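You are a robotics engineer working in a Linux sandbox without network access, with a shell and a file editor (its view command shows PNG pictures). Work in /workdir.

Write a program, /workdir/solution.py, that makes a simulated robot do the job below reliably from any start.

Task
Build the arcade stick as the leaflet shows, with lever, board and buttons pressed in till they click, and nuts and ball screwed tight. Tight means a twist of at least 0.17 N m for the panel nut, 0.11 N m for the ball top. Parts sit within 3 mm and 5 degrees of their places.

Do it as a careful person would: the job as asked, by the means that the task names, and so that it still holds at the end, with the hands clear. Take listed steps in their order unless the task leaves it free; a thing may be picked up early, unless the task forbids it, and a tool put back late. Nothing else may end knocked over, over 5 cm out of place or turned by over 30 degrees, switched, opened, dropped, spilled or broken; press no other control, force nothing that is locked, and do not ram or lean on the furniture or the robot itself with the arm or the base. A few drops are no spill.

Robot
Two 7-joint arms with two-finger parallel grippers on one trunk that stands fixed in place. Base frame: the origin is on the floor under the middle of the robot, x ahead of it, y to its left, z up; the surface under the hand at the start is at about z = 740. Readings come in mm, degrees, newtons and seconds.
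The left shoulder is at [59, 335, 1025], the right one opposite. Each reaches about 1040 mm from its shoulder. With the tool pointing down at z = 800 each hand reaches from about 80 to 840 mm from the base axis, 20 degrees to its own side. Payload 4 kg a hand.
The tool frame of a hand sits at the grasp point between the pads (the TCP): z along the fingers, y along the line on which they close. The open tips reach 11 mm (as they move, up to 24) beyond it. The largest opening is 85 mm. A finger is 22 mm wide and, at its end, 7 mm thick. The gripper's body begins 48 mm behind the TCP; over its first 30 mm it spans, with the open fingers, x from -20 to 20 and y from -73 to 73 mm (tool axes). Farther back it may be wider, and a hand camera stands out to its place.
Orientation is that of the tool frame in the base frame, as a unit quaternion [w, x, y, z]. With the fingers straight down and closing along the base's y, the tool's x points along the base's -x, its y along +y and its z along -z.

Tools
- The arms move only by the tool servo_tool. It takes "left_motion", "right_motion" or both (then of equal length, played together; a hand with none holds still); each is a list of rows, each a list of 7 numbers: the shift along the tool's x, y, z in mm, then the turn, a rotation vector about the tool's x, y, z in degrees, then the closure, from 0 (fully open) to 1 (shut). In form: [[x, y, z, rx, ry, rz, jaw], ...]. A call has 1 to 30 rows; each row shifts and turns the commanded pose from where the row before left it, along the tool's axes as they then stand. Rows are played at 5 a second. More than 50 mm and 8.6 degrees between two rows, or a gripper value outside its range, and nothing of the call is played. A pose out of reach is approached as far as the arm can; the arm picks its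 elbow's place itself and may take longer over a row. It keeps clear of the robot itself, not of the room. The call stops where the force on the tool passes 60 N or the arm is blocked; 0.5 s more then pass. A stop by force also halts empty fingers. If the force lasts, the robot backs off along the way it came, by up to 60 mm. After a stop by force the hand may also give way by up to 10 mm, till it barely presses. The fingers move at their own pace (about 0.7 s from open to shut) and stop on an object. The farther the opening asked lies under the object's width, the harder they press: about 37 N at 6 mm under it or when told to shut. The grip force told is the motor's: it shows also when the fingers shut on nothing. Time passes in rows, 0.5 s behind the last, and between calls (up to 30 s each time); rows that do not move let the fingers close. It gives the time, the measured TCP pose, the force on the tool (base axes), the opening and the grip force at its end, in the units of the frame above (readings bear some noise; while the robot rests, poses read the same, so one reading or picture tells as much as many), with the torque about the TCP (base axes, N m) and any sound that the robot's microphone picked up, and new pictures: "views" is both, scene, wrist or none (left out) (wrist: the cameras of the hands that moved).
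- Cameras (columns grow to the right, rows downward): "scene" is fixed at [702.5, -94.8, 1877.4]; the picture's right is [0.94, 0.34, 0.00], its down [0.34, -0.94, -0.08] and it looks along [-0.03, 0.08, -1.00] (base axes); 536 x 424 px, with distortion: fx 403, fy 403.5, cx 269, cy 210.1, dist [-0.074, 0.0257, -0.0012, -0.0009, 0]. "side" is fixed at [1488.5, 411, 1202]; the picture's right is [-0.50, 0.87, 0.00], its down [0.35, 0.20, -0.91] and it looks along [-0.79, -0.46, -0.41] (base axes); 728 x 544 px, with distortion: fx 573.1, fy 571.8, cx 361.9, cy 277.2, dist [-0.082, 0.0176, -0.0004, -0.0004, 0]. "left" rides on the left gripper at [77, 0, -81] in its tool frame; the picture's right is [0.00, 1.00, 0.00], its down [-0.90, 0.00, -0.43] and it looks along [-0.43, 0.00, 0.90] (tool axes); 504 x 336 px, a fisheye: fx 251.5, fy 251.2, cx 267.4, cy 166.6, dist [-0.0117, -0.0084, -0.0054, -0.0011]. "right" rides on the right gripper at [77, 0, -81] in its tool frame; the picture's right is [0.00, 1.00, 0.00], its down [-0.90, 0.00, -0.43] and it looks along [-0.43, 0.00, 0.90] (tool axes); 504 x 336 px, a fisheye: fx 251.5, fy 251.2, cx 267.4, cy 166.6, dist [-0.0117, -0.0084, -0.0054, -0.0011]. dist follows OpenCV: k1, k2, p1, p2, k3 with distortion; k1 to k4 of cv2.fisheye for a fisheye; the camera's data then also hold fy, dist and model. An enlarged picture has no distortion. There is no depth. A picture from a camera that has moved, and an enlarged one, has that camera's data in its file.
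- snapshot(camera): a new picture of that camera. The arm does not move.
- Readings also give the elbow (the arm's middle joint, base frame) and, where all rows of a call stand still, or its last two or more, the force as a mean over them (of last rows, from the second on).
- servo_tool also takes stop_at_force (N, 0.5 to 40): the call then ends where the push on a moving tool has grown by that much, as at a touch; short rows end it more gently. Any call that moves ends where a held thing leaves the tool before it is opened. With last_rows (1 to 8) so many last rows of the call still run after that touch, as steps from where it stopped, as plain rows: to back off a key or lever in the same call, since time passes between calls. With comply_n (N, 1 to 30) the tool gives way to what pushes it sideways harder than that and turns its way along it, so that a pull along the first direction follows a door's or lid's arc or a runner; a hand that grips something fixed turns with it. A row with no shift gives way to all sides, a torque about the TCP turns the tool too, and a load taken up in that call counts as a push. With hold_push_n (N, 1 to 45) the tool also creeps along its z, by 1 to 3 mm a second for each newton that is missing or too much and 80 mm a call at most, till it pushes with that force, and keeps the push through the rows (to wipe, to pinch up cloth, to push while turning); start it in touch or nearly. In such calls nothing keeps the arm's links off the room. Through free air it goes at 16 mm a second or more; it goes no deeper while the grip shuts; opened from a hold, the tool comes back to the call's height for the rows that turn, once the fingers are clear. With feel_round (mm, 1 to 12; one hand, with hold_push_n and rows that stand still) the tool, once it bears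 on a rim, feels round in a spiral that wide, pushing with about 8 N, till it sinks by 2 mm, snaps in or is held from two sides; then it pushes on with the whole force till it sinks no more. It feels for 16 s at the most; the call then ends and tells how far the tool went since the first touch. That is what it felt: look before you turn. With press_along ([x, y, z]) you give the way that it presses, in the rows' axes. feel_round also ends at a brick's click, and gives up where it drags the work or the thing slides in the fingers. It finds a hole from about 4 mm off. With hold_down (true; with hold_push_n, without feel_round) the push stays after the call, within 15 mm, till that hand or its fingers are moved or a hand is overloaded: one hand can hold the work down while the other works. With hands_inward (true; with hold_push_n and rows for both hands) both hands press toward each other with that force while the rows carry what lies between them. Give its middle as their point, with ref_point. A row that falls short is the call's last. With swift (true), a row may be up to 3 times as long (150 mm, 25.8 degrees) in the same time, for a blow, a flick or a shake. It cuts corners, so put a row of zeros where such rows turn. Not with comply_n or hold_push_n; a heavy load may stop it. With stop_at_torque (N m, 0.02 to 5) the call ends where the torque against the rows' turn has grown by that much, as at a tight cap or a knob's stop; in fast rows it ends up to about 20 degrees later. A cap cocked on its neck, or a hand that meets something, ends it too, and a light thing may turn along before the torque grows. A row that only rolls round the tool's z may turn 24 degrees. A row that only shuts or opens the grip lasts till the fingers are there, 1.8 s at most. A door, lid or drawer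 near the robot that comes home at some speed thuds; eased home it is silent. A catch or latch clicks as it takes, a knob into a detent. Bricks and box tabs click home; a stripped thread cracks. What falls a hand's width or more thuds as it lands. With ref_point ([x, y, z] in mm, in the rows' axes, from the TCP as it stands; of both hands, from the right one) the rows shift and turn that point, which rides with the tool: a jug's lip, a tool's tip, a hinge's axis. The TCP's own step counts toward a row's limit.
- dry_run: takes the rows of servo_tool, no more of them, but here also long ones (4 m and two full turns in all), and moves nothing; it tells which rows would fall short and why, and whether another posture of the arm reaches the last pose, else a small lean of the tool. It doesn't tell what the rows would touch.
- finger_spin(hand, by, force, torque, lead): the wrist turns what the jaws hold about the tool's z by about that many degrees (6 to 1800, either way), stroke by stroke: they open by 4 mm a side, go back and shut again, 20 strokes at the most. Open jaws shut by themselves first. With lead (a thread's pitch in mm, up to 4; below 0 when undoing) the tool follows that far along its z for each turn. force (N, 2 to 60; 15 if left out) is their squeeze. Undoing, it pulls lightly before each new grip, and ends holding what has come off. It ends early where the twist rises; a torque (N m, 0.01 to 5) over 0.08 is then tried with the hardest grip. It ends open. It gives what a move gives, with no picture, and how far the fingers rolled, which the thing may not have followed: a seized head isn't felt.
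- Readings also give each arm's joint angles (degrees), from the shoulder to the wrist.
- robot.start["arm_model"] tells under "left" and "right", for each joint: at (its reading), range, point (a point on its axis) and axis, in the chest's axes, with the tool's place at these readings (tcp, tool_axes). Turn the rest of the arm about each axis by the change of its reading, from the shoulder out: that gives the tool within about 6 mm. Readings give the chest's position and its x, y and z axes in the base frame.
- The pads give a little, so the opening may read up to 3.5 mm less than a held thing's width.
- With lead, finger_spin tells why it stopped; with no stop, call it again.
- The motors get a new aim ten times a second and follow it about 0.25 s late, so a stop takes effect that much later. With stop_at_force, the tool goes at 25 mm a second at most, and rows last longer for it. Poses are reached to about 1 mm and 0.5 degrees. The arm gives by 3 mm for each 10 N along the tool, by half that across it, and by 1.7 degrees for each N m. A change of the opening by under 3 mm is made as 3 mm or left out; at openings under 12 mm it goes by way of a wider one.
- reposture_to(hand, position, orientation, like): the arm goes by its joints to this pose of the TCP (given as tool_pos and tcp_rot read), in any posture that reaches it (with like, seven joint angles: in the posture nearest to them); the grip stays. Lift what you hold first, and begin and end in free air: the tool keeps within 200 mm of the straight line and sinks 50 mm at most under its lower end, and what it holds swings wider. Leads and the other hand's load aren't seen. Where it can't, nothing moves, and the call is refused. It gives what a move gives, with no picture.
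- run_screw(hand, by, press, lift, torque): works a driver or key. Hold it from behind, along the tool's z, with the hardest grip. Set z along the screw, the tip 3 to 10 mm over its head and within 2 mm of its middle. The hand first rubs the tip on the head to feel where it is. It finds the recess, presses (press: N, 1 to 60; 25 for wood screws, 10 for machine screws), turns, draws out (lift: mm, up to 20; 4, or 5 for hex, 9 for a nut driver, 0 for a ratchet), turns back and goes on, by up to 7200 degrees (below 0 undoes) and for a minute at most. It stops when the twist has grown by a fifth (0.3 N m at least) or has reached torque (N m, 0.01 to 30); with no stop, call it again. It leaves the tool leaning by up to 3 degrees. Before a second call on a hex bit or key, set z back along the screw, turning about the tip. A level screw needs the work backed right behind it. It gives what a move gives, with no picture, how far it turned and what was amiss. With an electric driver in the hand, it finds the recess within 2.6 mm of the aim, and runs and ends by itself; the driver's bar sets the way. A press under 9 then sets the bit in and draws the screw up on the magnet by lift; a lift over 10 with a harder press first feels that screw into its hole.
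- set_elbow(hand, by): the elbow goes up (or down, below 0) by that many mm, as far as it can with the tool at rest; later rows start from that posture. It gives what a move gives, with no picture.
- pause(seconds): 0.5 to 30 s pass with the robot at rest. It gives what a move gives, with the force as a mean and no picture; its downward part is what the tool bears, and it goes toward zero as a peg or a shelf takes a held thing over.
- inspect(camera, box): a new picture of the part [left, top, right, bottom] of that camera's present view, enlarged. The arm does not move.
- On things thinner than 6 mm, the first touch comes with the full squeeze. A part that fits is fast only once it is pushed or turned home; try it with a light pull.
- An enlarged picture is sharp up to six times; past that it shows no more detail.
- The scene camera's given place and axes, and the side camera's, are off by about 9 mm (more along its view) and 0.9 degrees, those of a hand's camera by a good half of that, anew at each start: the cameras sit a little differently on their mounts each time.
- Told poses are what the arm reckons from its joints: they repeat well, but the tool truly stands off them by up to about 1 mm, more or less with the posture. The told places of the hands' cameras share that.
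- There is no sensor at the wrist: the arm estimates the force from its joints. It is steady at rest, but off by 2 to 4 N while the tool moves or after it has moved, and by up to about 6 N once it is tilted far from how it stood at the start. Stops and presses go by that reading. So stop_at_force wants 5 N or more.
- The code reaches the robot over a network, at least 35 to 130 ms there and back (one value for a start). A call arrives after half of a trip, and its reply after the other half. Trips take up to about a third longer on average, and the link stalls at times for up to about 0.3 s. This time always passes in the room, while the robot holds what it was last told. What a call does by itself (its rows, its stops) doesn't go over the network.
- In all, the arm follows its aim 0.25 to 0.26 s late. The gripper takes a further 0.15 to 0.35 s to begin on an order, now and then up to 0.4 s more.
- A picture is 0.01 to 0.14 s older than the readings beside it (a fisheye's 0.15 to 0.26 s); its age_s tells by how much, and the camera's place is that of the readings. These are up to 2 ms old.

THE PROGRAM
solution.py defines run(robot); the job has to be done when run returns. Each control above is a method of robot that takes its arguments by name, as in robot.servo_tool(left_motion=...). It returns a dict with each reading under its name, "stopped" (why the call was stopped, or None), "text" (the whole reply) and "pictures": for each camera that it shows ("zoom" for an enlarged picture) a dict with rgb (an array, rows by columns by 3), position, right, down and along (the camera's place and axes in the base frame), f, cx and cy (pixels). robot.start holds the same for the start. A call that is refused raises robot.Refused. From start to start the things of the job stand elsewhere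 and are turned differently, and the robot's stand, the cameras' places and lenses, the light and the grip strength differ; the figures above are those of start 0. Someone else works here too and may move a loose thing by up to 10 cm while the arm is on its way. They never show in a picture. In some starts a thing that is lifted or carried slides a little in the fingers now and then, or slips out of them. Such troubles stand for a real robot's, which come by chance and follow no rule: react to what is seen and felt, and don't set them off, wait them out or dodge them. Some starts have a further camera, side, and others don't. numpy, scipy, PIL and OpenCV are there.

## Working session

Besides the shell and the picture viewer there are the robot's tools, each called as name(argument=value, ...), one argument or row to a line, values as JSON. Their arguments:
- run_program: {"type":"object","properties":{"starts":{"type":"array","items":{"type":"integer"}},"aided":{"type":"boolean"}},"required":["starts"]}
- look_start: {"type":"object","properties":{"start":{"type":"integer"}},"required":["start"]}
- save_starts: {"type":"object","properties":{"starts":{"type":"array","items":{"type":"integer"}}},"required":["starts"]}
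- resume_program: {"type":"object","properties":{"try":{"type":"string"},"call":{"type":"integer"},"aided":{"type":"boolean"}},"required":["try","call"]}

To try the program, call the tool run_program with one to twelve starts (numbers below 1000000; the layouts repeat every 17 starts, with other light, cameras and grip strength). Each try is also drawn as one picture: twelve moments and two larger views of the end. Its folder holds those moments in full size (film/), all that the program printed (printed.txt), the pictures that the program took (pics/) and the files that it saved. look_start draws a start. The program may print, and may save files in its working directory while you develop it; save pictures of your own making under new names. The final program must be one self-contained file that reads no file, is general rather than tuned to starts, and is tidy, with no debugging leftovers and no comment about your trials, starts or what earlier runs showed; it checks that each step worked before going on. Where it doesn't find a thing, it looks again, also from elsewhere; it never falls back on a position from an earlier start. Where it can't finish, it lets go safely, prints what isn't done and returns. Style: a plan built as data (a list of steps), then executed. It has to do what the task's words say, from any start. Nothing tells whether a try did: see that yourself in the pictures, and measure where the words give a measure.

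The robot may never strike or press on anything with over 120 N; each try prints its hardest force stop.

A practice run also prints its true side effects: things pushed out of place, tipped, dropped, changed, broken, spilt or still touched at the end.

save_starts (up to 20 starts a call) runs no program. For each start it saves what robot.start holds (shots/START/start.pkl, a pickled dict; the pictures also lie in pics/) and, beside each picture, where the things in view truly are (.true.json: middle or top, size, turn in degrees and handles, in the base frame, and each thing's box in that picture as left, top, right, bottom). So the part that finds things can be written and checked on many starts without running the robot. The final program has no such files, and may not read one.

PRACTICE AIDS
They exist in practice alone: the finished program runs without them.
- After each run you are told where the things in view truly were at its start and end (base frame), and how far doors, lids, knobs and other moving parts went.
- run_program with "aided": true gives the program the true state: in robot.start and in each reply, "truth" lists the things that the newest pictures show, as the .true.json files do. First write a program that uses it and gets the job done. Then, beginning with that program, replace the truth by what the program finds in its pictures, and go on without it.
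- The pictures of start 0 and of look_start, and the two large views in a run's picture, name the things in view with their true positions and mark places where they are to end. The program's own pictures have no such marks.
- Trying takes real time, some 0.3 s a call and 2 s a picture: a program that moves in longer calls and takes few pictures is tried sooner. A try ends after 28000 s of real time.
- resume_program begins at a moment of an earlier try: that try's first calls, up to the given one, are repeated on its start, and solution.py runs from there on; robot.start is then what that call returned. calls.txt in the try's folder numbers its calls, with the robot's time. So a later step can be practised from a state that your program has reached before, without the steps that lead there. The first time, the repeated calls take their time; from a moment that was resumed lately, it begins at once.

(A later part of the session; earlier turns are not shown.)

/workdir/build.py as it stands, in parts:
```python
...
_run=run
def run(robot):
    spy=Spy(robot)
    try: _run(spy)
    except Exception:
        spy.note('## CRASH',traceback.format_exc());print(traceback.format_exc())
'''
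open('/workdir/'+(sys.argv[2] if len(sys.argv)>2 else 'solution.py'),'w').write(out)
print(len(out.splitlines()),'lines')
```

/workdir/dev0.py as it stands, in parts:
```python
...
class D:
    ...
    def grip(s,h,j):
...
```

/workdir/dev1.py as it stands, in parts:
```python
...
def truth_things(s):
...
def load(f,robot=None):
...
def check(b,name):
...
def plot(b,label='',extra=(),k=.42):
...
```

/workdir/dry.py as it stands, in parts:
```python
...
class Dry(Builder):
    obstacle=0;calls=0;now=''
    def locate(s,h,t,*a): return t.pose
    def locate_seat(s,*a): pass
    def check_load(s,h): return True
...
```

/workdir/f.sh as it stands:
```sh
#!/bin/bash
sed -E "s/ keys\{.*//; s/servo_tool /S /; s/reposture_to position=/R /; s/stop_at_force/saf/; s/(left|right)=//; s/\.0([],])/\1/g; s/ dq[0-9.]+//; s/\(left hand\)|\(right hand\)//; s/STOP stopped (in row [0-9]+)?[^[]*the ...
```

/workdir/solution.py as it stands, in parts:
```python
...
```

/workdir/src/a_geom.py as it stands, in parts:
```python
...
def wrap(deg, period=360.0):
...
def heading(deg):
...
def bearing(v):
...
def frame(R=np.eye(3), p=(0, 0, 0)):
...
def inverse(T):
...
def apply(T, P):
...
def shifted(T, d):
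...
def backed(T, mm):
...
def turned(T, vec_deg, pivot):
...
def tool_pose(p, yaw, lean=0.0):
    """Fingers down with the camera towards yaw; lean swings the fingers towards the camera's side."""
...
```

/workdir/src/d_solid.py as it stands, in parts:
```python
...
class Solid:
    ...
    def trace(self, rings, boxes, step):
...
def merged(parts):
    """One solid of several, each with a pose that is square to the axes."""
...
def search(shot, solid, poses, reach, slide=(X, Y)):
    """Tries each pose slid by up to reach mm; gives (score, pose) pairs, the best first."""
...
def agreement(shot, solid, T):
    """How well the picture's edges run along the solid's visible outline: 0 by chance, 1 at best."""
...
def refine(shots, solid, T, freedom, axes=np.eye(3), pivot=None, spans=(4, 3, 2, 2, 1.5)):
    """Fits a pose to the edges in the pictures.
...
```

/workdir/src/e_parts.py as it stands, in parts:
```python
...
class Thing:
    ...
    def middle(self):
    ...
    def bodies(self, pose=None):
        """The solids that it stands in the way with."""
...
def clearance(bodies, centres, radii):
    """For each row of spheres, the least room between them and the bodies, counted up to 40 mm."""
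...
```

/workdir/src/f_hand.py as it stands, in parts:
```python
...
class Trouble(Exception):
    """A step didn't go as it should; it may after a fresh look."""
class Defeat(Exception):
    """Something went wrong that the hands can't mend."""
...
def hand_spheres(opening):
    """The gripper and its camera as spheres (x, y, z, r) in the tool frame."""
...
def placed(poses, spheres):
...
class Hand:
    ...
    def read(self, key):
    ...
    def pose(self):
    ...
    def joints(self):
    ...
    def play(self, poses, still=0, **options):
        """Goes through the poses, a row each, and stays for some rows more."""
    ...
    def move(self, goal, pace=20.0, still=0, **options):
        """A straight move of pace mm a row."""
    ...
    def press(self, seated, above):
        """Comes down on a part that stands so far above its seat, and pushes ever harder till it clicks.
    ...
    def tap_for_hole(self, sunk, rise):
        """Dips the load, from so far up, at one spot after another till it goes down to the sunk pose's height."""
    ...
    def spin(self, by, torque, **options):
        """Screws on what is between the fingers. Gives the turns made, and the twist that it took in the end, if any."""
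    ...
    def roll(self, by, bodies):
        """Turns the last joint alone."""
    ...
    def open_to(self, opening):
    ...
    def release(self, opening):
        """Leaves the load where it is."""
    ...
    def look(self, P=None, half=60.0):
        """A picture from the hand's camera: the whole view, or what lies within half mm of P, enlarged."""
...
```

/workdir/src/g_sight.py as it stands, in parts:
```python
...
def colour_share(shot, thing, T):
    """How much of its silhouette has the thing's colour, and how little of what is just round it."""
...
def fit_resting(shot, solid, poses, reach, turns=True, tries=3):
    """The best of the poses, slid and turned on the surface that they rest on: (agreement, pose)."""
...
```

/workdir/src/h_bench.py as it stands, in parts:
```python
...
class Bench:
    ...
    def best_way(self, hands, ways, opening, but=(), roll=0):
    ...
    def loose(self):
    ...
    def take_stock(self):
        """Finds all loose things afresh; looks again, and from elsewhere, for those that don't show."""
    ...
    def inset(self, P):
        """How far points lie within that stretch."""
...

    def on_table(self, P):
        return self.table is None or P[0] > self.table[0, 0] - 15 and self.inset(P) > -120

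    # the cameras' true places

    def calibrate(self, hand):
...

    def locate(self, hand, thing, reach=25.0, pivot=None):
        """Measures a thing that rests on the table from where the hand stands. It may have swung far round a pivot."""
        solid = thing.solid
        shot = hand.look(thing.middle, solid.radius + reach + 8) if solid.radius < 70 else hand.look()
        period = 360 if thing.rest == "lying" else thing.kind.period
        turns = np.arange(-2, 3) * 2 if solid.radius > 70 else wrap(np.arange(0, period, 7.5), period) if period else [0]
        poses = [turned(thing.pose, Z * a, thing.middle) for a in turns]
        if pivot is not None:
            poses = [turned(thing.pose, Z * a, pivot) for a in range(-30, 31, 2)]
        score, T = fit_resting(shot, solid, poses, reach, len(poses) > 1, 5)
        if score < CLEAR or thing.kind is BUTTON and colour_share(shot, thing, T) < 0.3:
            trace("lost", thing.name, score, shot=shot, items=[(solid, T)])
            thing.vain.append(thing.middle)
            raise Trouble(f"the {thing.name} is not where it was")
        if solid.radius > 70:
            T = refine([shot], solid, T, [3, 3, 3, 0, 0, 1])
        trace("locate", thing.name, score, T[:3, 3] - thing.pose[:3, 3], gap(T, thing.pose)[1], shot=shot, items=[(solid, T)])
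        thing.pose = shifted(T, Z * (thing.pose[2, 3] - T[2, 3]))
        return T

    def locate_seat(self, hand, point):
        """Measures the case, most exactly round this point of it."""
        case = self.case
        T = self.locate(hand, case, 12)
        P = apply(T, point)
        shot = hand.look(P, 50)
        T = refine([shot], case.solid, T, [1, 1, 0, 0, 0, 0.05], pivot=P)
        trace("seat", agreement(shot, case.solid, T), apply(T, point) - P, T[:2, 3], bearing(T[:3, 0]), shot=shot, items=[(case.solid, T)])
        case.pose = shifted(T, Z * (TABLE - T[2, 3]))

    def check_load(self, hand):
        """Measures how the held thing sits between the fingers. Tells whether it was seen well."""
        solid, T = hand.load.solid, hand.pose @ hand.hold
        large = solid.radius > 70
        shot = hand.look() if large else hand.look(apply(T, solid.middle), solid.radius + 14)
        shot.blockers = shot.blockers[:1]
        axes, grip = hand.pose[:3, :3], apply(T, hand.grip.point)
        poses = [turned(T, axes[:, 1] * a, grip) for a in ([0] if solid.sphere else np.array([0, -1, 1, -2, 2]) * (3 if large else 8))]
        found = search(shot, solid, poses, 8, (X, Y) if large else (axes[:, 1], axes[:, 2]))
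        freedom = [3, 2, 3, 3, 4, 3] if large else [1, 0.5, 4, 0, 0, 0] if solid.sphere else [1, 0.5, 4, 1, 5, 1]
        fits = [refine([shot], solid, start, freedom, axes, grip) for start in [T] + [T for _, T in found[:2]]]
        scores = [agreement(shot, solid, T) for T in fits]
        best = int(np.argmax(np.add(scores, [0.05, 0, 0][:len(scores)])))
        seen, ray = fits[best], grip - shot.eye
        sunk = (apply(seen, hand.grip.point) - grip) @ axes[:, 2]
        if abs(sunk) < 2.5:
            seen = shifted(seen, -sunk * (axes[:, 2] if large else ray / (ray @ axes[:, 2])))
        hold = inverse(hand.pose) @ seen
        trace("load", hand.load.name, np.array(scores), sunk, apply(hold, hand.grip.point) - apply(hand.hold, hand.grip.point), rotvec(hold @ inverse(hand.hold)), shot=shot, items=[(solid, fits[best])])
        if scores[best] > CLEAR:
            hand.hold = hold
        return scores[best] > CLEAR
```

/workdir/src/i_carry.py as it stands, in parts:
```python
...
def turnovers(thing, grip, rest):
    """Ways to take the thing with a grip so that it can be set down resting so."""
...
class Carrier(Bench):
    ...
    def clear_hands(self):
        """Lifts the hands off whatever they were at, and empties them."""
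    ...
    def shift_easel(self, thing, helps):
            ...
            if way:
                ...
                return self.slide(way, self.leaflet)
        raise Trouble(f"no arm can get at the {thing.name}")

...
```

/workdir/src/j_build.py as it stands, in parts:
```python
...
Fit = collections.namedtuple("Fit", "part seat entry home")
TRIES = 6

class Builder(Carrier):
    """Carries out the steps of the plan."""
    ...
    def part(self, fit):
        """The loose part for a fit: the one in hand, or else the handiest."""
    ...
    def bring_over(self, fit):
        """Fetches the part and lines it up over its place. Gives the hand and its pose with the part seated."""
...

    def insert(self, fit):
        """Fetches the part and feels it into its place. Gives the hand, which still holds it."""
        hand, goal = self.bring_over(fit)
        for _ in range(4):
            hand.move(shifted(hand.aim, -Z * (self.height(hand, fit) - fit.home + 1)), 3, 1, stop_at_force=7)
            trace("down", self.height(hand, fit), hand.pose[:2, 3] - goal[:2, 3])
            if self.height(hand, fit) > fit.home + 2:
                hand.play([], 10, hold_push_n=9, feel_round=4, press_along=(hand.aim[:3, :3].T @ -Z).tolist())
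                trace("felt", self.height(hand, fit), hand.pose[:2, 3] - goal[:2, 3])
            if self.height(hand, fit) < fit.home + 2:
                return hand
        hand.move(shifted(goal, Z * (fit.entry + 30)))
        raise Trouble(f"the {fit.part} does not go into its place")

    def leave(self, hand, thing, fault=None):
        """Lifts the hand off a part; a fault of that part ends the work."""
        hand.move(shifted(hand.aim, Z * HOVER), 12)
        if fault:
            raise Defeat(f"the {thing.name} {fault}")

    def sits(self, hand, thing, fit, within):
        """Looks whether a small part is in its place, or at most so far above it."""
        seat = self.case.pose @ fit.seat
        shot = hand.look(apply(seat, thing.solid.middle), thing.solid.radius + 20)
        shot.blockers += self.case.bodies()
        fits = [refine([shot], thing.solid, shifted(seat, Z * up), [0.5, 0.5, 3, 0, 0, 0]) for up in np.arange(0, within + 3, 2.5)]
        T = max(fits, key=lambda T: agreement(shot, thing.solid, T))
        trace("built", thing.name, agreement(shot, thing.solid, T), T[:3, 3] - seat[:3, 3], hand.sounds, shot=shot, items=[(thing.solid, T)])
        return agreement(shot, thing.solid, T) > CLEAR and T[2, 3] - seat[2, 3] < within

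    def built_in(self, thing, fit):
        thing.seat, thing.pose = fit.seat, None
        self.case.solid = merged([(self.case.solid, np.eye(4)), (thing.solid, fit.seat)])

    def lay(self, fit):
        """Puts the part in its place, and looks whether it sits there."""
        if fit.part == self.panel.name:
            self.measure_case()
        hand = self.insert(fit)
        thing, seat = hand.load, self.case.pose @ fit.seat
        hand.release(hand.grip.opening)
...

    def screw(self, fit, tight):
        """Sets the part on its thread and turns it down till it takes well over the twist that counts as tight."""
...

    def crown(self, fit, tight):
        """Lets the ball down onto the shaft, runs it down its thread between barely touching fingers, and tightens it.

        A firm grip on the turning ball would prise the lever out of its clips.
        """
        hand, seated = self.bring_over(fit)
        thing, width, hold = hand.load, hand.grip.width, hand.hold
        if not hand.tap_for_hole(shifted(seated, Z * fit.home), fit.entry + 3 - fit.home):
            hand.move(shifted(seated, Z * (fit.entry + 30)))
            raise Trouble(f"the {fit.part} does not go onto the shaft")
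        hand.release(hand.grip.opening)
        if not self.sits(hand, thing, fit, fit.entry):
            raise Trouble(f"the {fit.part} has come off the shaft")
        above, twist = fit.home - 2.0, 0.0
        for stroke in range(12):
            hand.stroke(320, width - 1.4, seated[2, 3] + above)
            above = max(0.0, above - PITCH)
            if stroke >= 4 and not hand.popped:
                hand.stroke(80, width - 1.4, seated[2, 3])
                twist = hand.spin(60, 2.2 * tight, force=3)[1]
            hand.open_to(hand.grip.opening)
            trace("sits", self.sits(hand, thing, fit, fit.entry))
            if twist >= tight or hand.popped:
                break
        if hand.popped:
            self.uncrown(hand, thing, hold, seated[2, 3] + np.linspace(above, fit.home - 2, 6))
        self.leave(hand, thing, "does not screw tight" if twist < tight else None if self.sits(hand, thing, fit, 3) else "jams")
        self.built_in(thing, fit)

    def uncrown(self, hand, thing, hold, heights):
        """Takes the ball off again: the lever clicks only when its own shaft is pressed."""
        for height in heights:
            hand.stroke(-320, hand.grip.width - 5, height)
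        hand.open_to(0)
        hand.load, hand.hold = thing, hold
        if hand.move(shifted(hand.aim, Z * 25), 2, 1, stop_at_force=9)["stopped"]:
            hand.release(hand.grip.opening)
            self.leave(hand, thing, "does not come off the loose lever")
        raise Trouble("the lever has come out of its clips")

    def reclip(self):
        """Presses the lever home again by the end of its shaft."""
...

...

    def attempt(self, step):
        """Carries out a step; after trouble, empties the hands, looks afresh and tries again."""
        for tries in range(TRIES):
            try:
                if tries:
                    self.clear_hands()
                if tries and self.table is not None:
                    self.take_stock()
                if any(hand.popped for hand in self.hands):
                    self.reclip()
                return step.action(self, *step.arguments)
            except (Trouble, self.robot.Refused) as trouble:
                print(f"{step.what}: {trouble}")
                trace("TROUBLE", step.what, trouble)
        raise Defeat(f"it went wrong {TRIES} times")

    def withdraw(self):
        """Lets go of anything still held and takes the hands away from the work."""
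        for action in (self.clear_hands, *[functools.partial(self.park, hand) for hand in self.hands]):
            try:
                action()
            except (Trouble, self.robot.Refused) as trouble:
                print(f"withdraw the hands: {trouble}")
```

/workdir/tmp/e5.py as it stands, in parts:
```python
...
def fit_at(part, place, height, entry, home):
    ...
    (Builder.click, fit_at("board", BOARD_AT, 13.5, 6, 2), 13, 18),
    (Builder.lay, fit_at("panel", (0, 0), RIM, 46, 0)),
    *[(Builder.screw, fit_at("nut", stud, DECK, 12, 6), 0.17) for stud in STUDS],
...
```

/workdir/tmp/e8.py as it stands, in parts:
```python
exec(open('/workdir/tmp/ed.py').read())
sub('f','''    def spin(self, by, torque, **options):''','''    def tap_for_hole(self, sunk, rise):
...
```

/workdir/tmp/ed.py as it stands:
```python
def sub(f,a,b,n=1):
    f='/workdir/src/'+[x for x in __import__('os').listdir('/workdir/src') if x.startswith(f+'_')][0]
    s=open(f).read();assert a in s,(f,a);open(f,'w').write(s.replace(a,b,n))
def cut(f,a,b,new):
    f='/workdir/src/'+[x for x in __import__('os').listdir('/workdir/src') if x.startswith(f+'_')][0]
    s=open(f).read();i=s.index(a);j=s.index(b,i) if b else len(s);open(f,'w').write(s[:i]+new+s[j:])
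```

```bash
cd /workdir && sed -n 1,28p src/g_sight.py; sed -n 52,94p src/g_sight.py; grep -h "TROUBLE" runs/04[1-5]_*/log.txt | cut -c1-120 | sort | uniq -c
```

```text
# ---------------------------------------------------------------- finding things

SURE, CLEAR = 0.24, 0.4
CAP = np.array([0.0, 0.0, 27.0])


def colour_share(shot, thing, T):
    """How much of its silhouette has the thing's colour, and how little of what is just round it."""
    solid, tint = thing.kind.solid, tints(shot)[thing.colour]
    hull = cv2.convexHull(shot.project(apply(T, solid.cloud)).astype(np.float32))[:, 0]
    middle = shot.project(apply(T, solid.middle))
    inside = (middle + (hull - middle) * np.array([0.35, 0.55, 0.7, 0.85])[:, None, None]).reshape(-1, 2)
    around = hull + unit(hull - middle) * 5 * shot.scale(apply(T, solid.middle))
    share = min(1.0, shot.colours(inside, tint).mean() / (0.5 if thing.kind in (BUTTON, BALL, SMALL, NUT) else 0.25))
    return float(share * (1 - shot.colours(around, tint).mean() * (thing.colour in BUTTON_HOLES)))


def resting(kind, rest, spot, step=None):
    """The poses of a kind that rests so with its middle over a spot."""
    period = 360 if rest == "lying" else kind.period
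    step = step or np.clip(600 / kind.solid.radius, 6, 20)
    lie = kind.rests[rest]
    lie = shifted(lie, -apply(lie, kind.solid.middle) * (1, 1, 0))
    return [flat(*spot, yaw) @ lie for yaw in np.linspace(0, period, max(1, math.ceil(period / step)), endpoint=False)]


    ring = (r2 >= inner ** 2) * (r2 <= outer ** 2) / r2 ** 1.5
    field = edge_field(view, 1.0)[1:-1, 1:-1]
    heat = sum(cv2.filter2D(field[..., k], -1, np.float32(ring * lobes), borderType=cv2.BORDER_CONSTANT)
               for k, lobes in enumerate((dx * dx - dy * dy, 2 * dx * dy)))
    heat = cv2.GaussianBlur(heat, (0, 0), 2.0) * (view.hidden == 0)
    spots = []
    while len(spots) < count:
        v, u = np.unravel_index(heat.argmax(), heat.shape)
        spots.append(np.array([u, v], float))
        cv2.circle(heat, (int(u), int(v)), outer + 4, -1, -1)
    return spots


def sightings(view, thing, spots, floor):
    """How well the thing fits at each of the spots that have its colour: (score, pose) pairs."""
    kind, out = thing.kind, []
    patch = np.dstack(np.meshgrid(*[np.linspace(-0.5, 0.5, 9) * kind.solid.radius] * 2))
    for uv in spots:
        if view.colours(uv + patch, tints(view)[thing.colour]).mean() > (0.03 if kind is SLEEVE else 0.15):
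            for rest, lie in kind.rests.items():
                height = apply(lie, kind.solid.middle)[2]
                poses = resting(kind, rest, view.on_plane(uv, floor + height) - height * Z)
                score, T = fit_resting(view, kind.solid, poses, 0.65 * kind.solid.radius, len(poses) > 1)
                out.append((score * colour_share(view, thing, T) * (1 if rest == kind.usual else 0.8), T))
    return out


def large_sighting(view, thing):
    kind = thing.kind
    if kind is LEAFLET:
        poses = [flat(x, y, TABLE, yaw) @ kind.rests["upright"]
                 for x in range(450, 900, 100) for y in range(-400, 100, 100) for yaw in range(-28, 22, 7)]
        poses = [T for _, T in search(view, kind.solid, poses, 70)[:20]]
        return fit_resting(view, kind.solid, poses, 39)
    if thing.solid is not kind.solid:
        poses = [turned(thing.pose, Z * a, thing.middle) for a in range(-40, 41, 4)]
        return fit_resting(view, thing.solid, [T for _, T in search(view, thing.solid, poses, 150)[:5]], 39)
    poses = [T for _, T in search(view, kind.solid, resting(kind, "upright", (750, 50, TABLE)), 480)[:10]]
    score, T = fit_resting(view, kind.solid, poses, 39)
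    return score, case_facing(view, T) if kind is CASE else T


def identify(view, things, possible, floor=TABLE):
      1 ## TROUBLE fit the green button the fingers missed the green button
      4 ## TROUBLE fit the lever -0.0011764705882353343 is not a number from 0 to 1
      5 ## TROUBLE fit the lever -0.0023529411764706687 is not a number from 0 to 1
      3 ## TROUBLE fit the lever -0.003529411764705781 is not a number from 0 to 1
      1 ## TROUBLE fit the lever it found no way there; nothing moved
      3 ## TROUBLE fit the lever the lever has slipped out of the fingers
      3 ## TROUBLE fit the lever the lever is not where it was
      1 ## TROUBLE fit the nut the nut has slipped out of the fingers
      5 ## TROUBLE fit the panel the case is not where it was
      1 ## TROUBLE fit the panel the panel does not sit in its place
      6 ## TROUBLE fit the small button no arm can get at the small button
      1 ## TROUBLE fit the small button the small button has slipped out of the fingers
      5 ## TROUBLE set the case out -0.0011764705882353343 is not a number from 0 to 1
      1 ## TROUBLE set the case out it found no way there; nothing moved
      1 ## TROUBLE set the case out the case is not where it was
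```

```bash
cd /workdir && grep "^##" runs/045_start34/log.txt | tail -32 | cut -c1-170; grep "^## \(case\|locate case\)" runs/045_start34/log.txt | head -4
```

```text
## pressed [-4.7 1.9 29. ] [0.62 0.13 1.57] ['snap']
## checkpoint s13 615
## locate blue button 0.85 [ 0.49 -0.8  0. ] 0.00 v063
## took blue button 33.20 34
## locate case 0.92 [ 0.77 0.65 -0.28] 0.07 v064
## seat 0.97 [-0.68 -0.  0. ] [614.48 191.95] 91.99 v065
## load blue button [0.82 0.83 0.7 ] 2.42 [-0.18 -0.39 0. ] [0.26 0.57 0.04] v066
## down 12.50 [-0.26 -0.52]
## touch [0.28 0.23 3.17]
## pressed [-2.9 -0.9 26.2] [ 1.08 -1.17 1.87] ['snap']
## checkpoint s14 645
## locate blue button 0.90 [ 2.7 -0.66 0. ] 0.00 v067
## took blue button 33.20 34
## locate case 0.92 [ 0.76 -0.64 -0.1 ] 0.13 v068
## seat 0.90 [0.17 0.3 0. ] [615.41 191.61] 92.12 v069
## load blue button [0.79 0.79 0.73] 2.13 [ 0.28 -0.1 -0. ] [-0.25 0.79 0.01] v070
## down 24.20 [-0.71 -0.45]
## felt 3.90 [-8.21 -0.15]
## touch [-1.84 -0.68 3.08]
## pressed [-7.2 -0.6 22.3] [-1.94 -0.88 1.48] ['snap']
## checkpoint s15 676
## TROUBLE fit the small button no arm can get at the small button
## survey [] 
## TROUBLE fit the small button no arm can get at the small button
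## survey [] 
## TROUBLE fit the small button no arm can get at the small button
## survey [] 
## TROUBLE fit the small button no arm can get at the small button
## survey [] 
## TROUBLE fit the small button no arm can get at the small button
## survey [] 
## TROUBLE fit the small button no arm can get at the small button
## case ('left', array([-100., 120.]), np.float64(14.999999999999998)) ['ball', 'small button', 'red button']
## locate case 0.77 [ 3.56 2.41 -2.44] 1.08 v008
## locate case 0.75 [ 0.68 -5.11 -2.32] 2.50 v009
## locate case 0.70 [-0.57 0.95 -2.19] 0.01 v015
```

```bash
cd /workdir && cat > tmp/t1.py <<'E'
exec(open('/workdir/dev1.py').read())
b=load('runs/045_start34/s15.pkl');b.__class__=Builder
for t in b.loose():
    if t.kind is SMALL:
        print(t.middle,t.rest,apply(inverse(b.case.pose),t.middle),bearing(t.pose[:3,2]),[np.linalg.norm((t.middle-h.arm.shoulder)[:2]) for h in b.hands])
t=b.part(FITTINGS[13][1])
for g in t.kind.grips+t.kind.pinches:
    ws=turnovers(t,g,'lying')
    r=[]
    for w in ws:
        G=np.array(w.poses);sp=hand_spheres(g.opening);c=placed(G,sp)
        r.append(round(float(clearance(b.bodies(t),c,sp[:,3]).min()),1))
    print(round(g.width),len(ws),sorted(r)[-4:])
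cv2.imwrite('tmp/m.png',plot(b,'x'))
E
OMP_NUM_THREADS=1 python3 tmp/t1.py
```

```text
[1151.26  -99.63  757.  ] upright [-310.83 -524.72   17.  ] 0.0 [np.float64(1175.195930832814), np.float64(1118.0498790977538)]
[491.95 -40.73 753.  ] lying [-227.61  131.96   13.  ] 56.17024699933077 [np.float64(573.0942318780149), np.float64(524.1104736584005)]
28 5 [40.0, 40.0, 40.0, 40.0]
36 0 []
41 0 []
43 0 []
43 0 []
39 0 []
33 0 []
39 0 []
43 0 []
43 0 []
41 0 []
36 0 []
```

```bash
cd /workdir && grep "^##" runs/045_start34/log.txt | grep -n "survey\|TROUBLE\|stage\|small\|look round" | head -20 | cut -c1-200; ls runs/045_start34 | grep -v "^v" | tr '\n' ' '; cat > tmp/t1.py <<'E'
exec(open('/workdir/dev1.py').read())
for s in (1,2,3,6,7,12,15):
    b=load(f'runs/045_start34/s{s}.pkl');b.__class__=Builder
    print(s,b.table.round().tolist(),[(t.middle.round().tolist(),t.rest,apply(inverse(b.case.pose),t.middle)[:2].round().tolist()) for t in b.loose() if t.kind is SMALL])
E
OMP_NUM_THREADS=1 python3 tmp/t1.py
```

```text
1:## survey [] 
4:## survey []  small button>135@[571, 23, 753]l
6:## case ('left', array([-100., 120.]), np.float64(14.999999999999998)) ['ball', 'small button', 'red button']
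7:## stage ball left 35 [ 0. 0. -1.] [ 0. 0. -1.] [324.99 89.99 757.3 ]
11:## stage small button left 39.12 [ 0. 0. -1.] [-0. -0. -1.] [481.53 -59.67 751.59]
12:## locate small button 0.47 [13.27 32.27 0. ] 167.77 v003
13:## stage small button left 33.00 [ 0. 0. -1.] [-0. 0. -1.] [498.47 -30.33 751.59]
14:## locate small button 0.45 [ 0.11 -0.11 0. ] 0.28 v004
15:## took small button 35.20 33.00
16:## load small button [0.27 0.63 0.63] 0.20 [-0.23 -1.41 0. ] [-0.25 7.25 -0.34] v005
17:## stage red button left 34 [ 0. 0. -1.] [ 0. 0. -1.] [ 280. -180. 740.]
25:## stage lever right 32.50 [ 0.19 0.09 -0.98] [ 0.18 0.1 -0.98] [423.  218.11 766. ]
29:## stage lever right 52 [-0.23 0.41 -0.88] [ 0.  0.88 -0.47] [445. 240. 740.]
43:## stage board right 48.08 [ 0.84 -0.04 -0.54] [ 0.59 0.59 -0.54] [445. 180. 740.]
123:## TROUBLE fit the green button the fingers missed the green button
124:## survey []  leaflet>50@[620, -349, 873]u case>145@[614, 189, 773]u ball>220@[327, 90, 757]u small button>102@[492, -41, 753]l green button>96@[256, 285, 757]u
134:## stage green button right 34 [ 0. 0. -1.] [ 0. 0. -1.] [400. -60. 740.]
167:## TROUBLE fit the small button no arm can get at the small button
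168:## survey [] 
169:## TROUBLE fit the small button no arm can get at the small button
calls.txt film.png log.txt printed.txt s1.pkl s10.pkl s11.pkl s12.pkl s13.pkl s14.pkl s15.pkl s2.pkl s3.pkl s4.pkl s5.pkl s6.pkl s7.pkl s8.pkl s9.pkl solution.py 1 [[217.0, -342.0], [1165.0, 354.0]] [([1151.0, -100.0, 757.0], 'upright', [-116.0, -460.0]), ([571.0, 23.0, 753.0], 'lying', [-82.0, 132.0])]
2 [[217.0, -342.0], [1165.0, 354.0]] [([1151.0, -100.0, 757.0], 'upright', [-312.0, -522.0]), ([490.0, -45.0, 753.0], 'lying', [-231.0, 137.0])]
3 [[217.0, -342.0], [1165.0, 354.0]] [([1151.0, -100.0, 757.0], 'upright', [-312.0, -523.0]), ([490.0, -45.0, 753.0], 'lying', [-231.0, 136.0])]
6 [[217.0, -342.0], [1165.0, 354.0]] [([1151.0, -100.0, 757.0], 'upright', [-311.0, -524.0]), ([490.0, -45.0, 753.0], 'lying', [-232.0, 135.0])]
7 [[217.0, -342.0], [1165.0, 354.0]] [([1151.0, -100.0, 757.0], 'upright', [-309.0, -525.0]), ([490.0, -45.0, 753.0], 'lying', [-231.0, 134.0])]
12 [[217.0, -342.0], [1165.0, 354.0]] [([1151.0, -100.0, 757.0], 'upright', [-310.0, -527.0]), ([492.0, -41.0, 753.0], 'lying', [-229.0, 130.0])]
15 [[217.0, -342.0], [1165.0, 354.0]] [([1151.0, -100.0, 757.0], 'upright', [-311.0, -525.0]), ([492.0, -41.0, 753.0], 'lying', [-228.0, 132.0])]
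```

```bash
cd /workdir && for r in 049_start45 045_start45 040_start3; do echo $r; grep -E "1r\[0.0,0.0,0.0,0.0,0.0,0.0\]j0\.(5|6)" runs/$r/log.txt | sed -E 's/.*\]j([0-9.]+) .* w([0-9.]+) g([0-9.-]+).*/\2:\3/' | tail -60 | tr '\n' ' '; echo; done; n=$(grep -n "v048" runs/049_start45/log.txt | cut -d: -f1); tail -n +$n runs/049_start45/log.txt | head -12 | ./f.sh 170
```

```text
049_start45
40.3:0.0 33.9:21.4 40.3:0.0 34.7:16.9 40.3:0.0 34.7:16.7 40.3:0.0 33.6:16.6 33.6:17.4 40.0:0.2 34.7:2.0 40.3:0.0 34.7:3.3 33.9:2.3 39.5:0.2 34.7:2.7 34.4:2.0 34.4:1.7 40.0:0.0 34.7:1.1 34.7:1.5 40.3:0.1 34.4:2.3 40.0:0.0 34.7:1.3 34.7:3.0 39.5:0.0 34.7:17.1 34.4:16.7 40.3:0.2 34.7:16.8 40.3:0.0 33.9:16.2 33.9:21.3 33.9:20.7 39.5:0.1 34.4:16.7 34.4:16.8 40.0:0.1 34.7:17.1 34.7:17.7 40.3:0.1 33.9:21.3 33.9:21.2 40.0:0.1 34.7:1.4 34.7:11.5 40.3:0.1 33.6:16.6 40.3:0.1 33.9:16.2 39.5:0.1 34.7:17.9 40.3:0.1 33.9:17.1 40.9:0.1 34.4:17.3 34.4:16.9 40.0:0.1 34.7:16.6 
045_start45
40.0:0.2 40.0:0.1 30.5:0.1 30.8:0.1 31.1:0.1 40.0:0.0 39.2:0.0 40.0:0.1 40.0:0.2 39.2:0.1 39.2:0.1 40.3:0.1 40.0:0.2 40.0:0.0 42.3:0.0 41.7:0.1 42.3:0.1 41.7:0.0 42.3:0.1 42.0:0.2 42.0:0.1 42.3:0.1 42.0:0.0 42.3:0.1 42.0:0.1 27.7:0.1 28.0:0.0 33.3:0.2 33.6:0.1 40.0:0.1 34.7:2.5 39.2:0.1 34.4:1.5 39.5:0.1 33.9:1.9 40.0:0.1 34.4:1.8 39.5:0.1 34.7:1.4 40.0:0.0 34.4:2.2 39.2:0.1 34.7:1.8 39.5:0.1 34.7:0.4 
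040_start3
39.4:0.1 36.4:0.1 34.0:16.3 39.4:0.1 36.7:0.1 34.0:17.2 40.1:0.1 36.7:0.1 34.7:17.5 39.1:0.1 36.4:0.0 34.7:16.6 39.4:0.1 36.4:0.1 34.7:16.8 40.1:0.0 36.7:0.0 34.7:18.0 39.4:0.1 34.3:1.0 39.4:0.1 36.4:0.0 34.3:17.3 39.1:0.0 34.3:0.5 40.1:0.1 36.7:0.1 34.3:17.0 39.1:0.0 34.7:1.0 39.4:0.1 36.4:0.1 34.7:16.8 39.1:0.1 34.7:1.5 39.4:0.1 36.7:0.1 34.7:17.4 39.1:0.1 34.7:1.0 39.4:0.2 36.7:0.0 33.7:18.1 39.4:0.0 34.3:0.0 39.1:0.1 36.4:0.2 34.7:17.7 39.1:0.0 34.7:1.0 40.1:0.1 36.7:0.2 34.3:17.6 39.1:0.0 34.3:1.7 39.4:0.1 36.4:0.1 34.0:16.8 39.4:0.0 36.7:0.1 
## built ball 0.79 [ 0.05 -0.56 3.33] [] v048
1617 t3006.4 S 1r[0,0,0,0,0,0]j0.53 -> l [628.1,347.1,864.8] F[0.5,0.3,1.2] M[-0.24,0.04,0.09] w40.0 g0.1  
1618 t3009.5 S 8r[0,0,0,-0,0,-164.5]j0.53 -> l [628.4,346.3,863.9] F[-0.9,1,-0.4] M[-0.17,-0.14,0.06] w40.0 g0.0  
1619 t3010.6 S 2r[-0,-0,2,0.1,-0,-0]j0.53 -> l [628.4,347,862.4] F[-1.6,0.3,0.6] M[-0.23,-0.44,0.1] w40.0 g0.2  
1620 t3011.8 S 1r[0,0,0,0,0,0]j0.60 -> l [628.3,346.7,862.5] F[-1.8,-0.8,1.1] M[-0.23,-0.32,0.1] w34.7 g1.4  
1621 t3014.1 S 4r[0,0,0,0,0,80]j0.60 -> l [628.6,347.7,860.8] F[0.2,-2,-1.6] M[0.11,-0.02,0.01] w34.7 g11.5  
## stroke 0.26 0.49 11.50 [628.26 347.19 862.4 ] []
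1622 t3014.9 S 1r[0,0.1,0,0,0,0]j0.60 -> l [628.6,347.7,860.8] F[-0.1,-1.7,-2.2] M[0.12,0.01,-0.01] w34.7 g12.1  
1623 t3017.3 S 4r[0,0,0,0,-0,80]j0.60 -> l [627.8,347.4,862] F[-0.6,1.2,1] M[-0.26,-0.13,0.08] w34.7 g11.6  ['heard: pop']
## stroke -0.24 -1.22 11.60 [628.39 347.18 862.4 ] ['pop']
1624 t3018.2 S 1r[0,-0.1,0,0,0,0]j0.60 -> l [628,347.4,861.9] F[-0.8,1.2,2.1] M[-0.27,-0.1,0.07] w34.7 g12.1  
1625 t3020.1 S 4r[0,0,0,-0,-0,80]j0.60 -> l [628.3,347.4,861.8] F[-1.4,0.7,0] M[-0.14,-0.38,0.02] w34.7 g12.1  
```

```bash
cd /workdir && cat > tmp/e1.py <<'E'
exec(open('/workdir/tmp/ed.py').read())
cut('h','    def locate(self','    def check_load','''    def locate(self, hand, thing, reach=25.0, pivot=None):
        """Measures a thing on the table from where the hand stands; it may have swung far round a pivot.

        Gives how well it showed, and its pose as seen.
        """
        solid = thing.solid
        large = solid.radius > 70
        shot = hand.look() if large else hand.look(thing.middle, solid.radius + reach + 8)
        period = 360 if thing.rest == "lying" else thing.kind.period
        turns = np.arange(-2, 3) * 2 if large else wrap(np.arange(0, period, 7.5), period) if period else [0]
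        poses = [turned(thing.pose, Z * a, thing.middle) for a in turns]
        if pivot is not None:
            poses = [turned(thing.pose, Z * a, pivot) for a in range(-30, 31, 2)]
        score, T = fit_resting(shot, solid, poses, reach, len(poses) > 1, 5)
        if large:
            starts = [T] + [fit_resting(shot, solid, [shifted(P, Z * up) for P in poses], reach)[1] for up in (-4, 4)]
            score, T = best_fit(shot, solid, starts, [3, 3, 3, 0, 0, 1])
        if score < CLEAR or thing.kind is BUTTON and colour_share(shot, thing, T) < 0.3:
            trace("lost", thing.name, score, shot=shot, items=[(solid, T)])
            thing.vain.append(thing.middle)
            raise Trouble(f"the {thing.name} is not where it was")
        trace("locate", thing.name, score, T[:3, 3] - thing.pose[:3, 3], gap(T, thing.pose)[1], shot=shot, items=[(solid, T)])
        thing.pose = shifted(T, Z * (thing.pose[2, 3] - T[2, 3]))
        return score, T

    def locate_seat(self, hand, point):
        """Measures the case, most exactly round this point of it."""
        case = self.case
        for step in (0, 25, 25):
            hand.move(backed(hand.aim, step) @ frame(p=-0.4 * step * X))
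            T = self.locate(hand, case, 12)[1]
            P = apply(T, point)
            shot = hand.look(P, 50)
            starts = [T] + [T for _, T in search(shot, case.solid, [T], 6)]
            score, T = best_fit(shot, case.solid, starts, [1, 1, 0, 0, 0, 0.05], pivot=P)
            trace("seat", score, apply(T, point) - P, T[:2, 3], bearing(T[:3, 0]), shot=shot, items=[(case.solid, T)])
            if score > CLEAR:
                case.pose = shifted(T, Z * (TABLE - T[2, 3]))
                return
        raise Trouble("the case does not show clearly")

''')
sub('h','''        fits = [refine([shot], solid, start, freedom, axes, grip) for start in [T] + [T for _, T in found[:2]]]
        scores = [agreement(shot, solid, T) for T in fits]
        best = int(np.argmax(np.add(scores, [0.05, 0, 0][:len(scores)])))
        seen, ray = fits[best], grip - shot.eye
''','''        score, seen = best_fit(shot, solid, [T] + [T for _, T in found[:2]], freedom, axes=axes, pivot=grip)
        ray, fitted = grip - shot.eye, seen
''')
sub('h','np.array(scores), sunk','score, sunk')
sub('h','items=[(solid, fits[best])])','items=[(solid, fitted)])')
sub('h','''        ray, fitted = grip - shot.eye, seen
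''','''        ray = grip - shot.eye
''')
sub('h','items=[(solid, fitted)])','items=[(solid, seen)])')
sub('h','''        if scores[best] > CLEAR:
            hand.hold = hold
        return scores[best] > CLEAR''','''        if score > CLEAR:
            hand.hold = hold
        return score > CLEAR''')
sub('h','''    def on_table(self, P):
        return self.table is None or P[0] > self.table[0, 0] - 15 and self.inset(P) > -120
''','''    def on_table(self, P):
        """Whether a part of this kit could lie there."""
        near = min(np.linalg.norm((P - hand.arm.shoulder)[:2]) for hand in self.hands) < 1050
        return near and (self.table is None or P[0] > self.table[0, 0] - 15 and self.inset(P) > -120)
''')
open('/workdir/src/d_solid.py','a').write('''

def best_fit(shot, solid, starts, freedom, **options):
    """Refines each pose and gives the best, as (agreement, pose); a close call goes to the first."""
    fits = [refine([shot], solid, T, freedom, **options) for T in starts]
    scores = [agreement(shot, solid, T) for T in fits]
    best = int(np.argmax(np.add(scores, 0.04 * (np.arange(len(fits)) == 0))))
    return scores[best], fits[best]
''')
sub('i','''        raise Trouble(f"no arm can get at the {thing.name}")''','''        thing.vain.append(thing.middle)
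        raise Trouble(f"no arm can get at the {thing.name}")''')
cut('j','    def insert(self','    def screw(self','''    def insert(self, fit):
        """Fetches the part and feels it into its place. Gives the hand, which still holds it."""
        hand, goal = self.bring_over(fit)
        enough = fit.home + 2 if fit.home else 4.5
        for _ in range(4):
            hand.move(shifted(hand.aim, -Z * (self.height(hand, fit) - fit.home + 1)), 3, 1, stop_at_force=7)
            trace("down", self.height(hand, fit), hand.pose[:2, 3] - goal[:2, 3])
            if self.height(hand, fit) > enough:
                hand.play([], 10, hold_push_n=9, feel_round=4, press_along=(hand.aim[:3, :3].T @ -Z).tolist())
                trace("felt", self.height(hand, fit), hand.pose[:2, 3] - goal[:2, 3])
            if self.height(hand, fit) <= enough:
                return hand
        hand.move(shifted(hand.aim, Z * (fit.entry + 20)), 10)
        raise Trouble(f"the {fit.part} does not go into its place")

    def leave(self, hand, thing, fault=None):
        """Lifts the hand off a part; a fault of that part ends the work."""
        hand.move(shifted(hand.aim, Z * HOVER), 12)
        if fault:
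            raise Defeat(f"the {thing.name} {fault}")

    def seen_above(self, hand, thing, fit):
        """Looks how far a small part stands above its seat; infinity where it isn't there."""
        seat = self.case.pose @ fit.seat
        shot = hand.look(apply(seat, thing.solid.middle), thing.solid.radius + 20)
        shot.blockers += self.case.bodies()
        score, T = best_fit(shot, thing.solid, [shifted(seat, Z * up) for up in np.arange(-2.5, 13, 2.5)], [1, 1, 3, 0, 0, 0])
        trace("built", thing.name, score, T[:3, 3] - seat[:3, 3], hand.sounds, shot=shot, items=[(thing.solid, T)])
        return T[2, 3] - seat[2, 3] if score > CLEAR and np.linalg.norm((T - seat)[:2, 3]) < 4 else math.inf

    def built_in(self, thing, fit):
        thing.seat, thing.pose = fit.seat, None
        self.case.solid = merged([(self.case.solid, np.eye(4)), (thing.solid, fit.seat)])

    def slip_on(self, fit):
        """Slips the part over the lever's shaft, and looks whether it has gone all the way down."""
        hand = self.insert(fit)
        thing = hand.load
        hand.release(hand.grip.opening)
        self.leave(hand, thing)
        hand.open_to(85)
        for _ in range(3):
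            if self.seen_above(hand, thing, fit) < 6:
                return self.built_in(thing, fit)
            hand.roll(-math.copysign(60, hand.joints[6]), self.bodies(thing))
            self.locate_seat(hand, fit.seat[:3, 3])
        raise Trouble(f"the {fit.part} does not sit in its place")

    def measure_case(self):
        """Looks at the case from above with an empty hand. Gives how well it matches what it should be."""
        ways = [Way([tool_pose(self.case.middle + Z * 120 - 30 * heading(yaw), yaw)]) for yaw in range(0, 360, 30)]
        way = self.best_way([hand for hand in self.hands if not hand.parked], ways, 85) or self.best_way(self.hands, ways, 85)
        if not way:
            raise Trouble("no hand gets a view of the case")
        self.go(way)
        way.hand.open_to(85)
        return self.locate(way.hand, self.case, 12)[0]

    def close_case(self, fit):
        """Lays the panel over the shaft and the studs, and looks whether it lies true on the case."""
        if self.panel.seat is None:
            self.measure_case()
            hand = self.insert(fit)
            hand.release(hand.grip.opening)
            self.leave(hand, self.panel)
            self.built_in(self.panel, fit)
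        if self.measure_case() < 0.6:
            raise Trouble("the panel does not lie true on the case")

    def click(self, fit, top, opening):
        """Puts the part in and presses on its top, with the fingers so far open, till it clicks."""
        hand = self.insert(fit)
        thing, above = hand.load, self.height(hand, fit)
        hand.release(hand.grip.opening)
        for _ in range(3):
            if not hand.clicked:
                seated = backed(frame(hand.aim[:3, :3], apply(self.case.pose @ fit.seat, Z * top)), tip(opening))
                hand.move(shifted(seated, Z * (above + 6)), 10)
                hand.open_to(opening)
                hand.press(seated, above)
            self.leave(hand, thing)
            if hand.clicked:
                return self.built_in(thing, fit)
            hand.open_to(85)
            self.locate(hand, self.case, 12)
            if self.seen_above(hand, thing, fit) == math.inf:
                raise Trouble(f"the {fit.part} has missed its place")
        raise Defeat(f"the {fit.part} does not click")

''')
cut('j','    def crown(self','    def reclip','''    def crown(self, fit, tight):
        """Lets the ball down onto the shaft, runs it down its thread between barely touching fingers, and tightens it.

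        A firm grip on the turning ball would prise the lever out of its clips.
        """
        hand, seated = self.bring_over(fit)
        thing, hold, source, light = hand.load, hand.hold, hand.load.pose, hand.grip.width - 1.1
        if not hand.tap_for_hole(shifted(seated, Z * fit.home), fit.entry + 3 - fit.home):
            hand.move(shifted(seated, Z * (fit.entry + 30)))
            raise Trouble(f"the {fit.part} does not go onto the shaft")
        hand.release(hand.grip.opening)
        loose = self.seen_above(hand, thing, fit)
        if loose > fit.entry:
            raise Trouble(f"the {fit.part} has come off the shaft")
        above, twist = fit.home - 2.0, 0.0
        for stroke in range(16):
            hand.stroke(320, light, seated[2, 3] + above)
            hand.open_to(hand.grip.opening)
            above = max(0.0, above - PITCH)
            if not hand.popped and (stroke >= 10 or stroke >= 5 and self.seen_above(hand, thing, fit) < loose - 4):
                hand.stroke(80, light, seated[2, 3])
                twist = hand.spin(60, 2.2 * tight, force=3)[1]
                hand.open_to(hand.grip.opening)
            if twist >= tight or hand.popped:
                break
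        if hand.popped:
            self.uncrown(hand, thing, hold, seated[2, 3] + np.linspace(above, fit.home - 2, 6))
            thing.pose = source
            raise Trouble("the lever has come out of its clips")
        down = self.seen_above(hand, thing, fit) < max(3, loose - 3)
        self.leave(hand, thing, "does not screw tight" if twist < tight else None if down else "jams")
        self.built_in(thing, fit)

    def uncrown(self, hand, thing, hold, heights):
        """Takes the ball off again: the lever clicks only when its own shaft is pressed."""
        for height in heights:
            hand.stroke(-320, hand.grip.width - 5, height)
        hand.open_to(0)
        hand.load, hand.hold = thing, hold
        if hand.move(shifted(hand.aim, Z * 25), 2, 1, stop_at_force=9)["stopped"]:
            hand.release(hand.grip.opening)
            self.leave(hand, thing, "does not come off the loose lever")

''')
sub('k','(Builder.lay, fit_at("panel"','(Builder.close_case, fit_at("panel"')
sub('k','Builder.lay,','Builder.slip_on,',2)
cut('k','def run(robot)',None,'''def run(robot):
    builder, left = Builder(robot), list(PLAN)
    try:
        while left:
            builder.attempt(left[0])
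            left.pop(0)
            check(builder, f"s{len(PLAN) - len(left)}")
    except Defeat as defeat:
        undone = collections.Counter(step.what for step in left)
        print(f"Stopped at '{left[0].what}': {defeat}.")
        print("Not done:", ", ".join(what + f" ({count} of them)" * (count > 1) for what, count in undone.items()))
    builder.withdraw()
''')
cut('j','    def attempt(self',None,'''    def attempt(self, step):
        """Carries out a step; after trouble, empties the hands, looks afresh and tries again."""
        for tries in range(TRIES):
            try:
                if tries:
                    self.clear_hands()
                if tries and self.table is not None:
                    self.take_stock()
                if any(hand.popped for hand in self.hands):
                    self.reclip()
                return step.action(self, *step.arguments)
            except Defeat:
                raise
            except Exception as trouble:
                print(f"{step.what}: {trouble}")
                trace("TROUBLE", step.what, trouble, "" if isinstance(trouble, (Trouble, self.robot.Refused)) else __import__("traceback").format_exc())
        raise Defeat(f"it went wrong {TRIES} times")

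    def withdraw(self):
        """Lets go of anything still held and takes the hands away from the work."""
        for action in (self.clear_hands, *[functools.partial(self.park, hand) for hand in self.hands]):
            try:
                action()
            except Exception as trouble:
                print(f"withdraw the hands: {trouble}")
''')
sub('j','TRIES = 6','TRIES = 8')
E
python3 tmp/e1.py && cat build.py && python3 - <<'E'
exec(open('/workdir/dev1.py').read())
for s in range(17):
    R=pickle.load(open(f'/workdir/shots/{s}/start.pkl','rb'))
    class RR: start=R
    b=Builder(RR)
    print(s,[(t.name[:5],int(min(np.linalg.norm((t.middle-h.arm.shoulder)[:2]) for h in b.hands))) for t in truth_things(s) if t.kind in (LEVER,BOARD,PANEL)],max(int(min(np.linalg.norm((t.middle-h.arm.shoulder)[:2]) for h in b.hands)) for t in truth_things(s) if t.kind not in (LEVER,BOARD,PANEL,LEAFLET)))
E
```

```text
"""build.py dev|final -> solution.py"""
import sys,glob,re
src=''.join(open(f).read() for f in sorted(glob.glob('/workdir/src/[a-x]_*.py')))
if sys.argv[1]=='final':
    out=''.join(l for l in src.splitlines(True) if not re.match(r'\s*(trace|check)\(',l))
    assert 'trace(' not in out and 'report_moves' not in out
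else:
    lib,dev=open('/workdir/devlib.py').read(),open('/workdir/dev1.py').read()
    def grab(s,a,b): i=s.index(a);return s[i:s.index(b,i) if b else None]
    out=src+'\n\nimport os,pickle,sys,time,traceback\nnp.set_printoptions(suppress=True,precision=2,linewidth=200)\n'
    out+=grab(lib,'def draw(','def sharp(')+grab(dev,'class Spy:','KINDS=')+grab(dev,'class _P(','def load(')
    out+=grab(dev,'SPY=[None]','def resume(')+grab(dev,'def check(','def named(')+grab(dev,'def report_moves(',None)
    out+='''
_run=run
def run(robot):
    spy=Spy(robot)
    try: _run(spy)
    except Exception:
        spy.note('## CRASH',traceback.format_exc());print(traceback.format_exc())
'''
open('/workdir/'+(sys.argv[2] if len(sys.argv)>2 else 'solution.py'),'w').write(out)
print(len(out.splitlines()),'lines')
0 [('top p', 987), ('lever', 773), ('encod', 987)] 702
1 [('top p', 924), ('lever', 911), ('encod', 746)] 658
2 [('top p', 936), ('lever', 891), ('encod', 962)] 715
3 [('top p', 951), ('lever', 848), ('encod', 958)] 788
4 [('top p', 937), ('lever', 902), ('encod', 962)] 726
5 [('top p', 964), ('lever', 935), ('encod', 818)] 696
6 [('top p', 951), ('lever', 820), ('encod', 973)] 663
7 [('top p', 946), ('lever', 956), ('encod', 806)] 709
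8 [('top p', 937), ('lever', 922), ('encod', 772)] 701
9 [('top p', 924), ('lever', 953), ('encod', 862)] 771
10 [('top p', 969), ('lever', 826), ('encod', 964)] 736
11 [('top p', 972), ('lever', 1009), ('encod', 883)] 691
12 [('top p', 959), ('lever', 938), ('encod', 716)] 661
13 [('top p', 971), ('lever', 922), ('encod', 784)] 703
14 [('top p', 973), ('lever', 1005), ('encod', 946)] 766
15 [('top p', 932), ('lever', 859), ('encod', 991)] 659
16 [('top p', 938), ('lever', 913), ('encod', 507)] 739
```

```bash
cd /workdir && python3 - <<'E'
s=open('dry.py').read()
s=s.replace("    def locate(s,h,t,*a): return t.pose\n","    def locate(s,h,t,*a): return 1.,t.pose\n    def seen_above(s,h,t,f):\n        s.n=getattr(s,'n',0)+(t.kind is BALL);return 3 if s.n==1 else -2\n")
open('dry.py','w').write(s)
E
OMP_NUM_THREADS=1 OPENBLAS_NUM_THREADS=1 timeout 560 python3 dry.py "[0,1,2,3]"; python3 build.py final tmp/final.py; python3 -m pyflakes tmp/final.py 2>&1 | head; python3 build.py dev
```

```text
0 ok cpu13 calls557 nut small yellow small slide:case lever lever slide:leaflet board small slide:leaflet
1 ok cpu16 calls567 blue small slide:case slide:leaflet lever lever board small small ball slide:leaflet
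2 ok cpu11 calls540 slide:case lever lever board nut yellow small small
    WARN fit the lever left {'arm hits'} put
3 ok cpu15 calls575 ball slide:case slide:leaflet lever lever board nut small small small slide:leaflet
python3.13: No module named pyflakes
2221 lines
Traceback (most recent call last):
  File "/workdir/build.py", line 6, in <module>
    assert 'trace(' not in out and 'report_moves' not in out
           ^^^^^^^^^^^^^^^^^^^^^^^^^^^^^^^^^^^^^^^^^^^^^^^^^
AssertionError
```

```bash
cd /workdir && cat src/*.py | grep -n "trace(\|report_moves" | grep -vE "^[0-9]+:\s*trace\("; cat tmp/dry2.txt | cut -c1-150
```

```text
338:    def trace(self, rings, boxes, step):
349:        return self.trace([(x, y, r, z) for x, y, r, *ends in self.cylinders for z in ends], self.boxes, step)
353:        return self.trace(self.rings, self.patches, step)
case ('left', array([-80.,  80.]), np.float64(45.0)) []
stage slide case left
stage lever left 59 [ 0.5 -0.7 -0.5] [ 0.2  0.9 -0.5] [468.  171.9 766. ]
WARN fit the lever left {'arm hits'} put
stage lever left 52 [-0.2 -0.4 -0.9] [ 0.8  0.4 -0.5] [415.   0. 740.]
stage board left 46 [ 0.8 -0.1 -0.5] [ 0.7  0.4 -0.5] [415.   0. 740.]
stage nut right 26 [ 0.  0. -1.] [ 0.  0. -1.] [415.   0. 740.]
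stage yellow button left 34 [-0.3  0.  -1. ] [ 0.2  0.1 -1. ] [ 310. -105.  740.]
stage small button right 28 [ 0.5 -0.1 -0.9] [ 0.7 -0.4 -0.5] [489.9  30.  740. ]
stage small button left 28 [-0.4 -0.8 -0.5] [-0.2 -0.3 -0.9] [490.   30.1 740. ]
```

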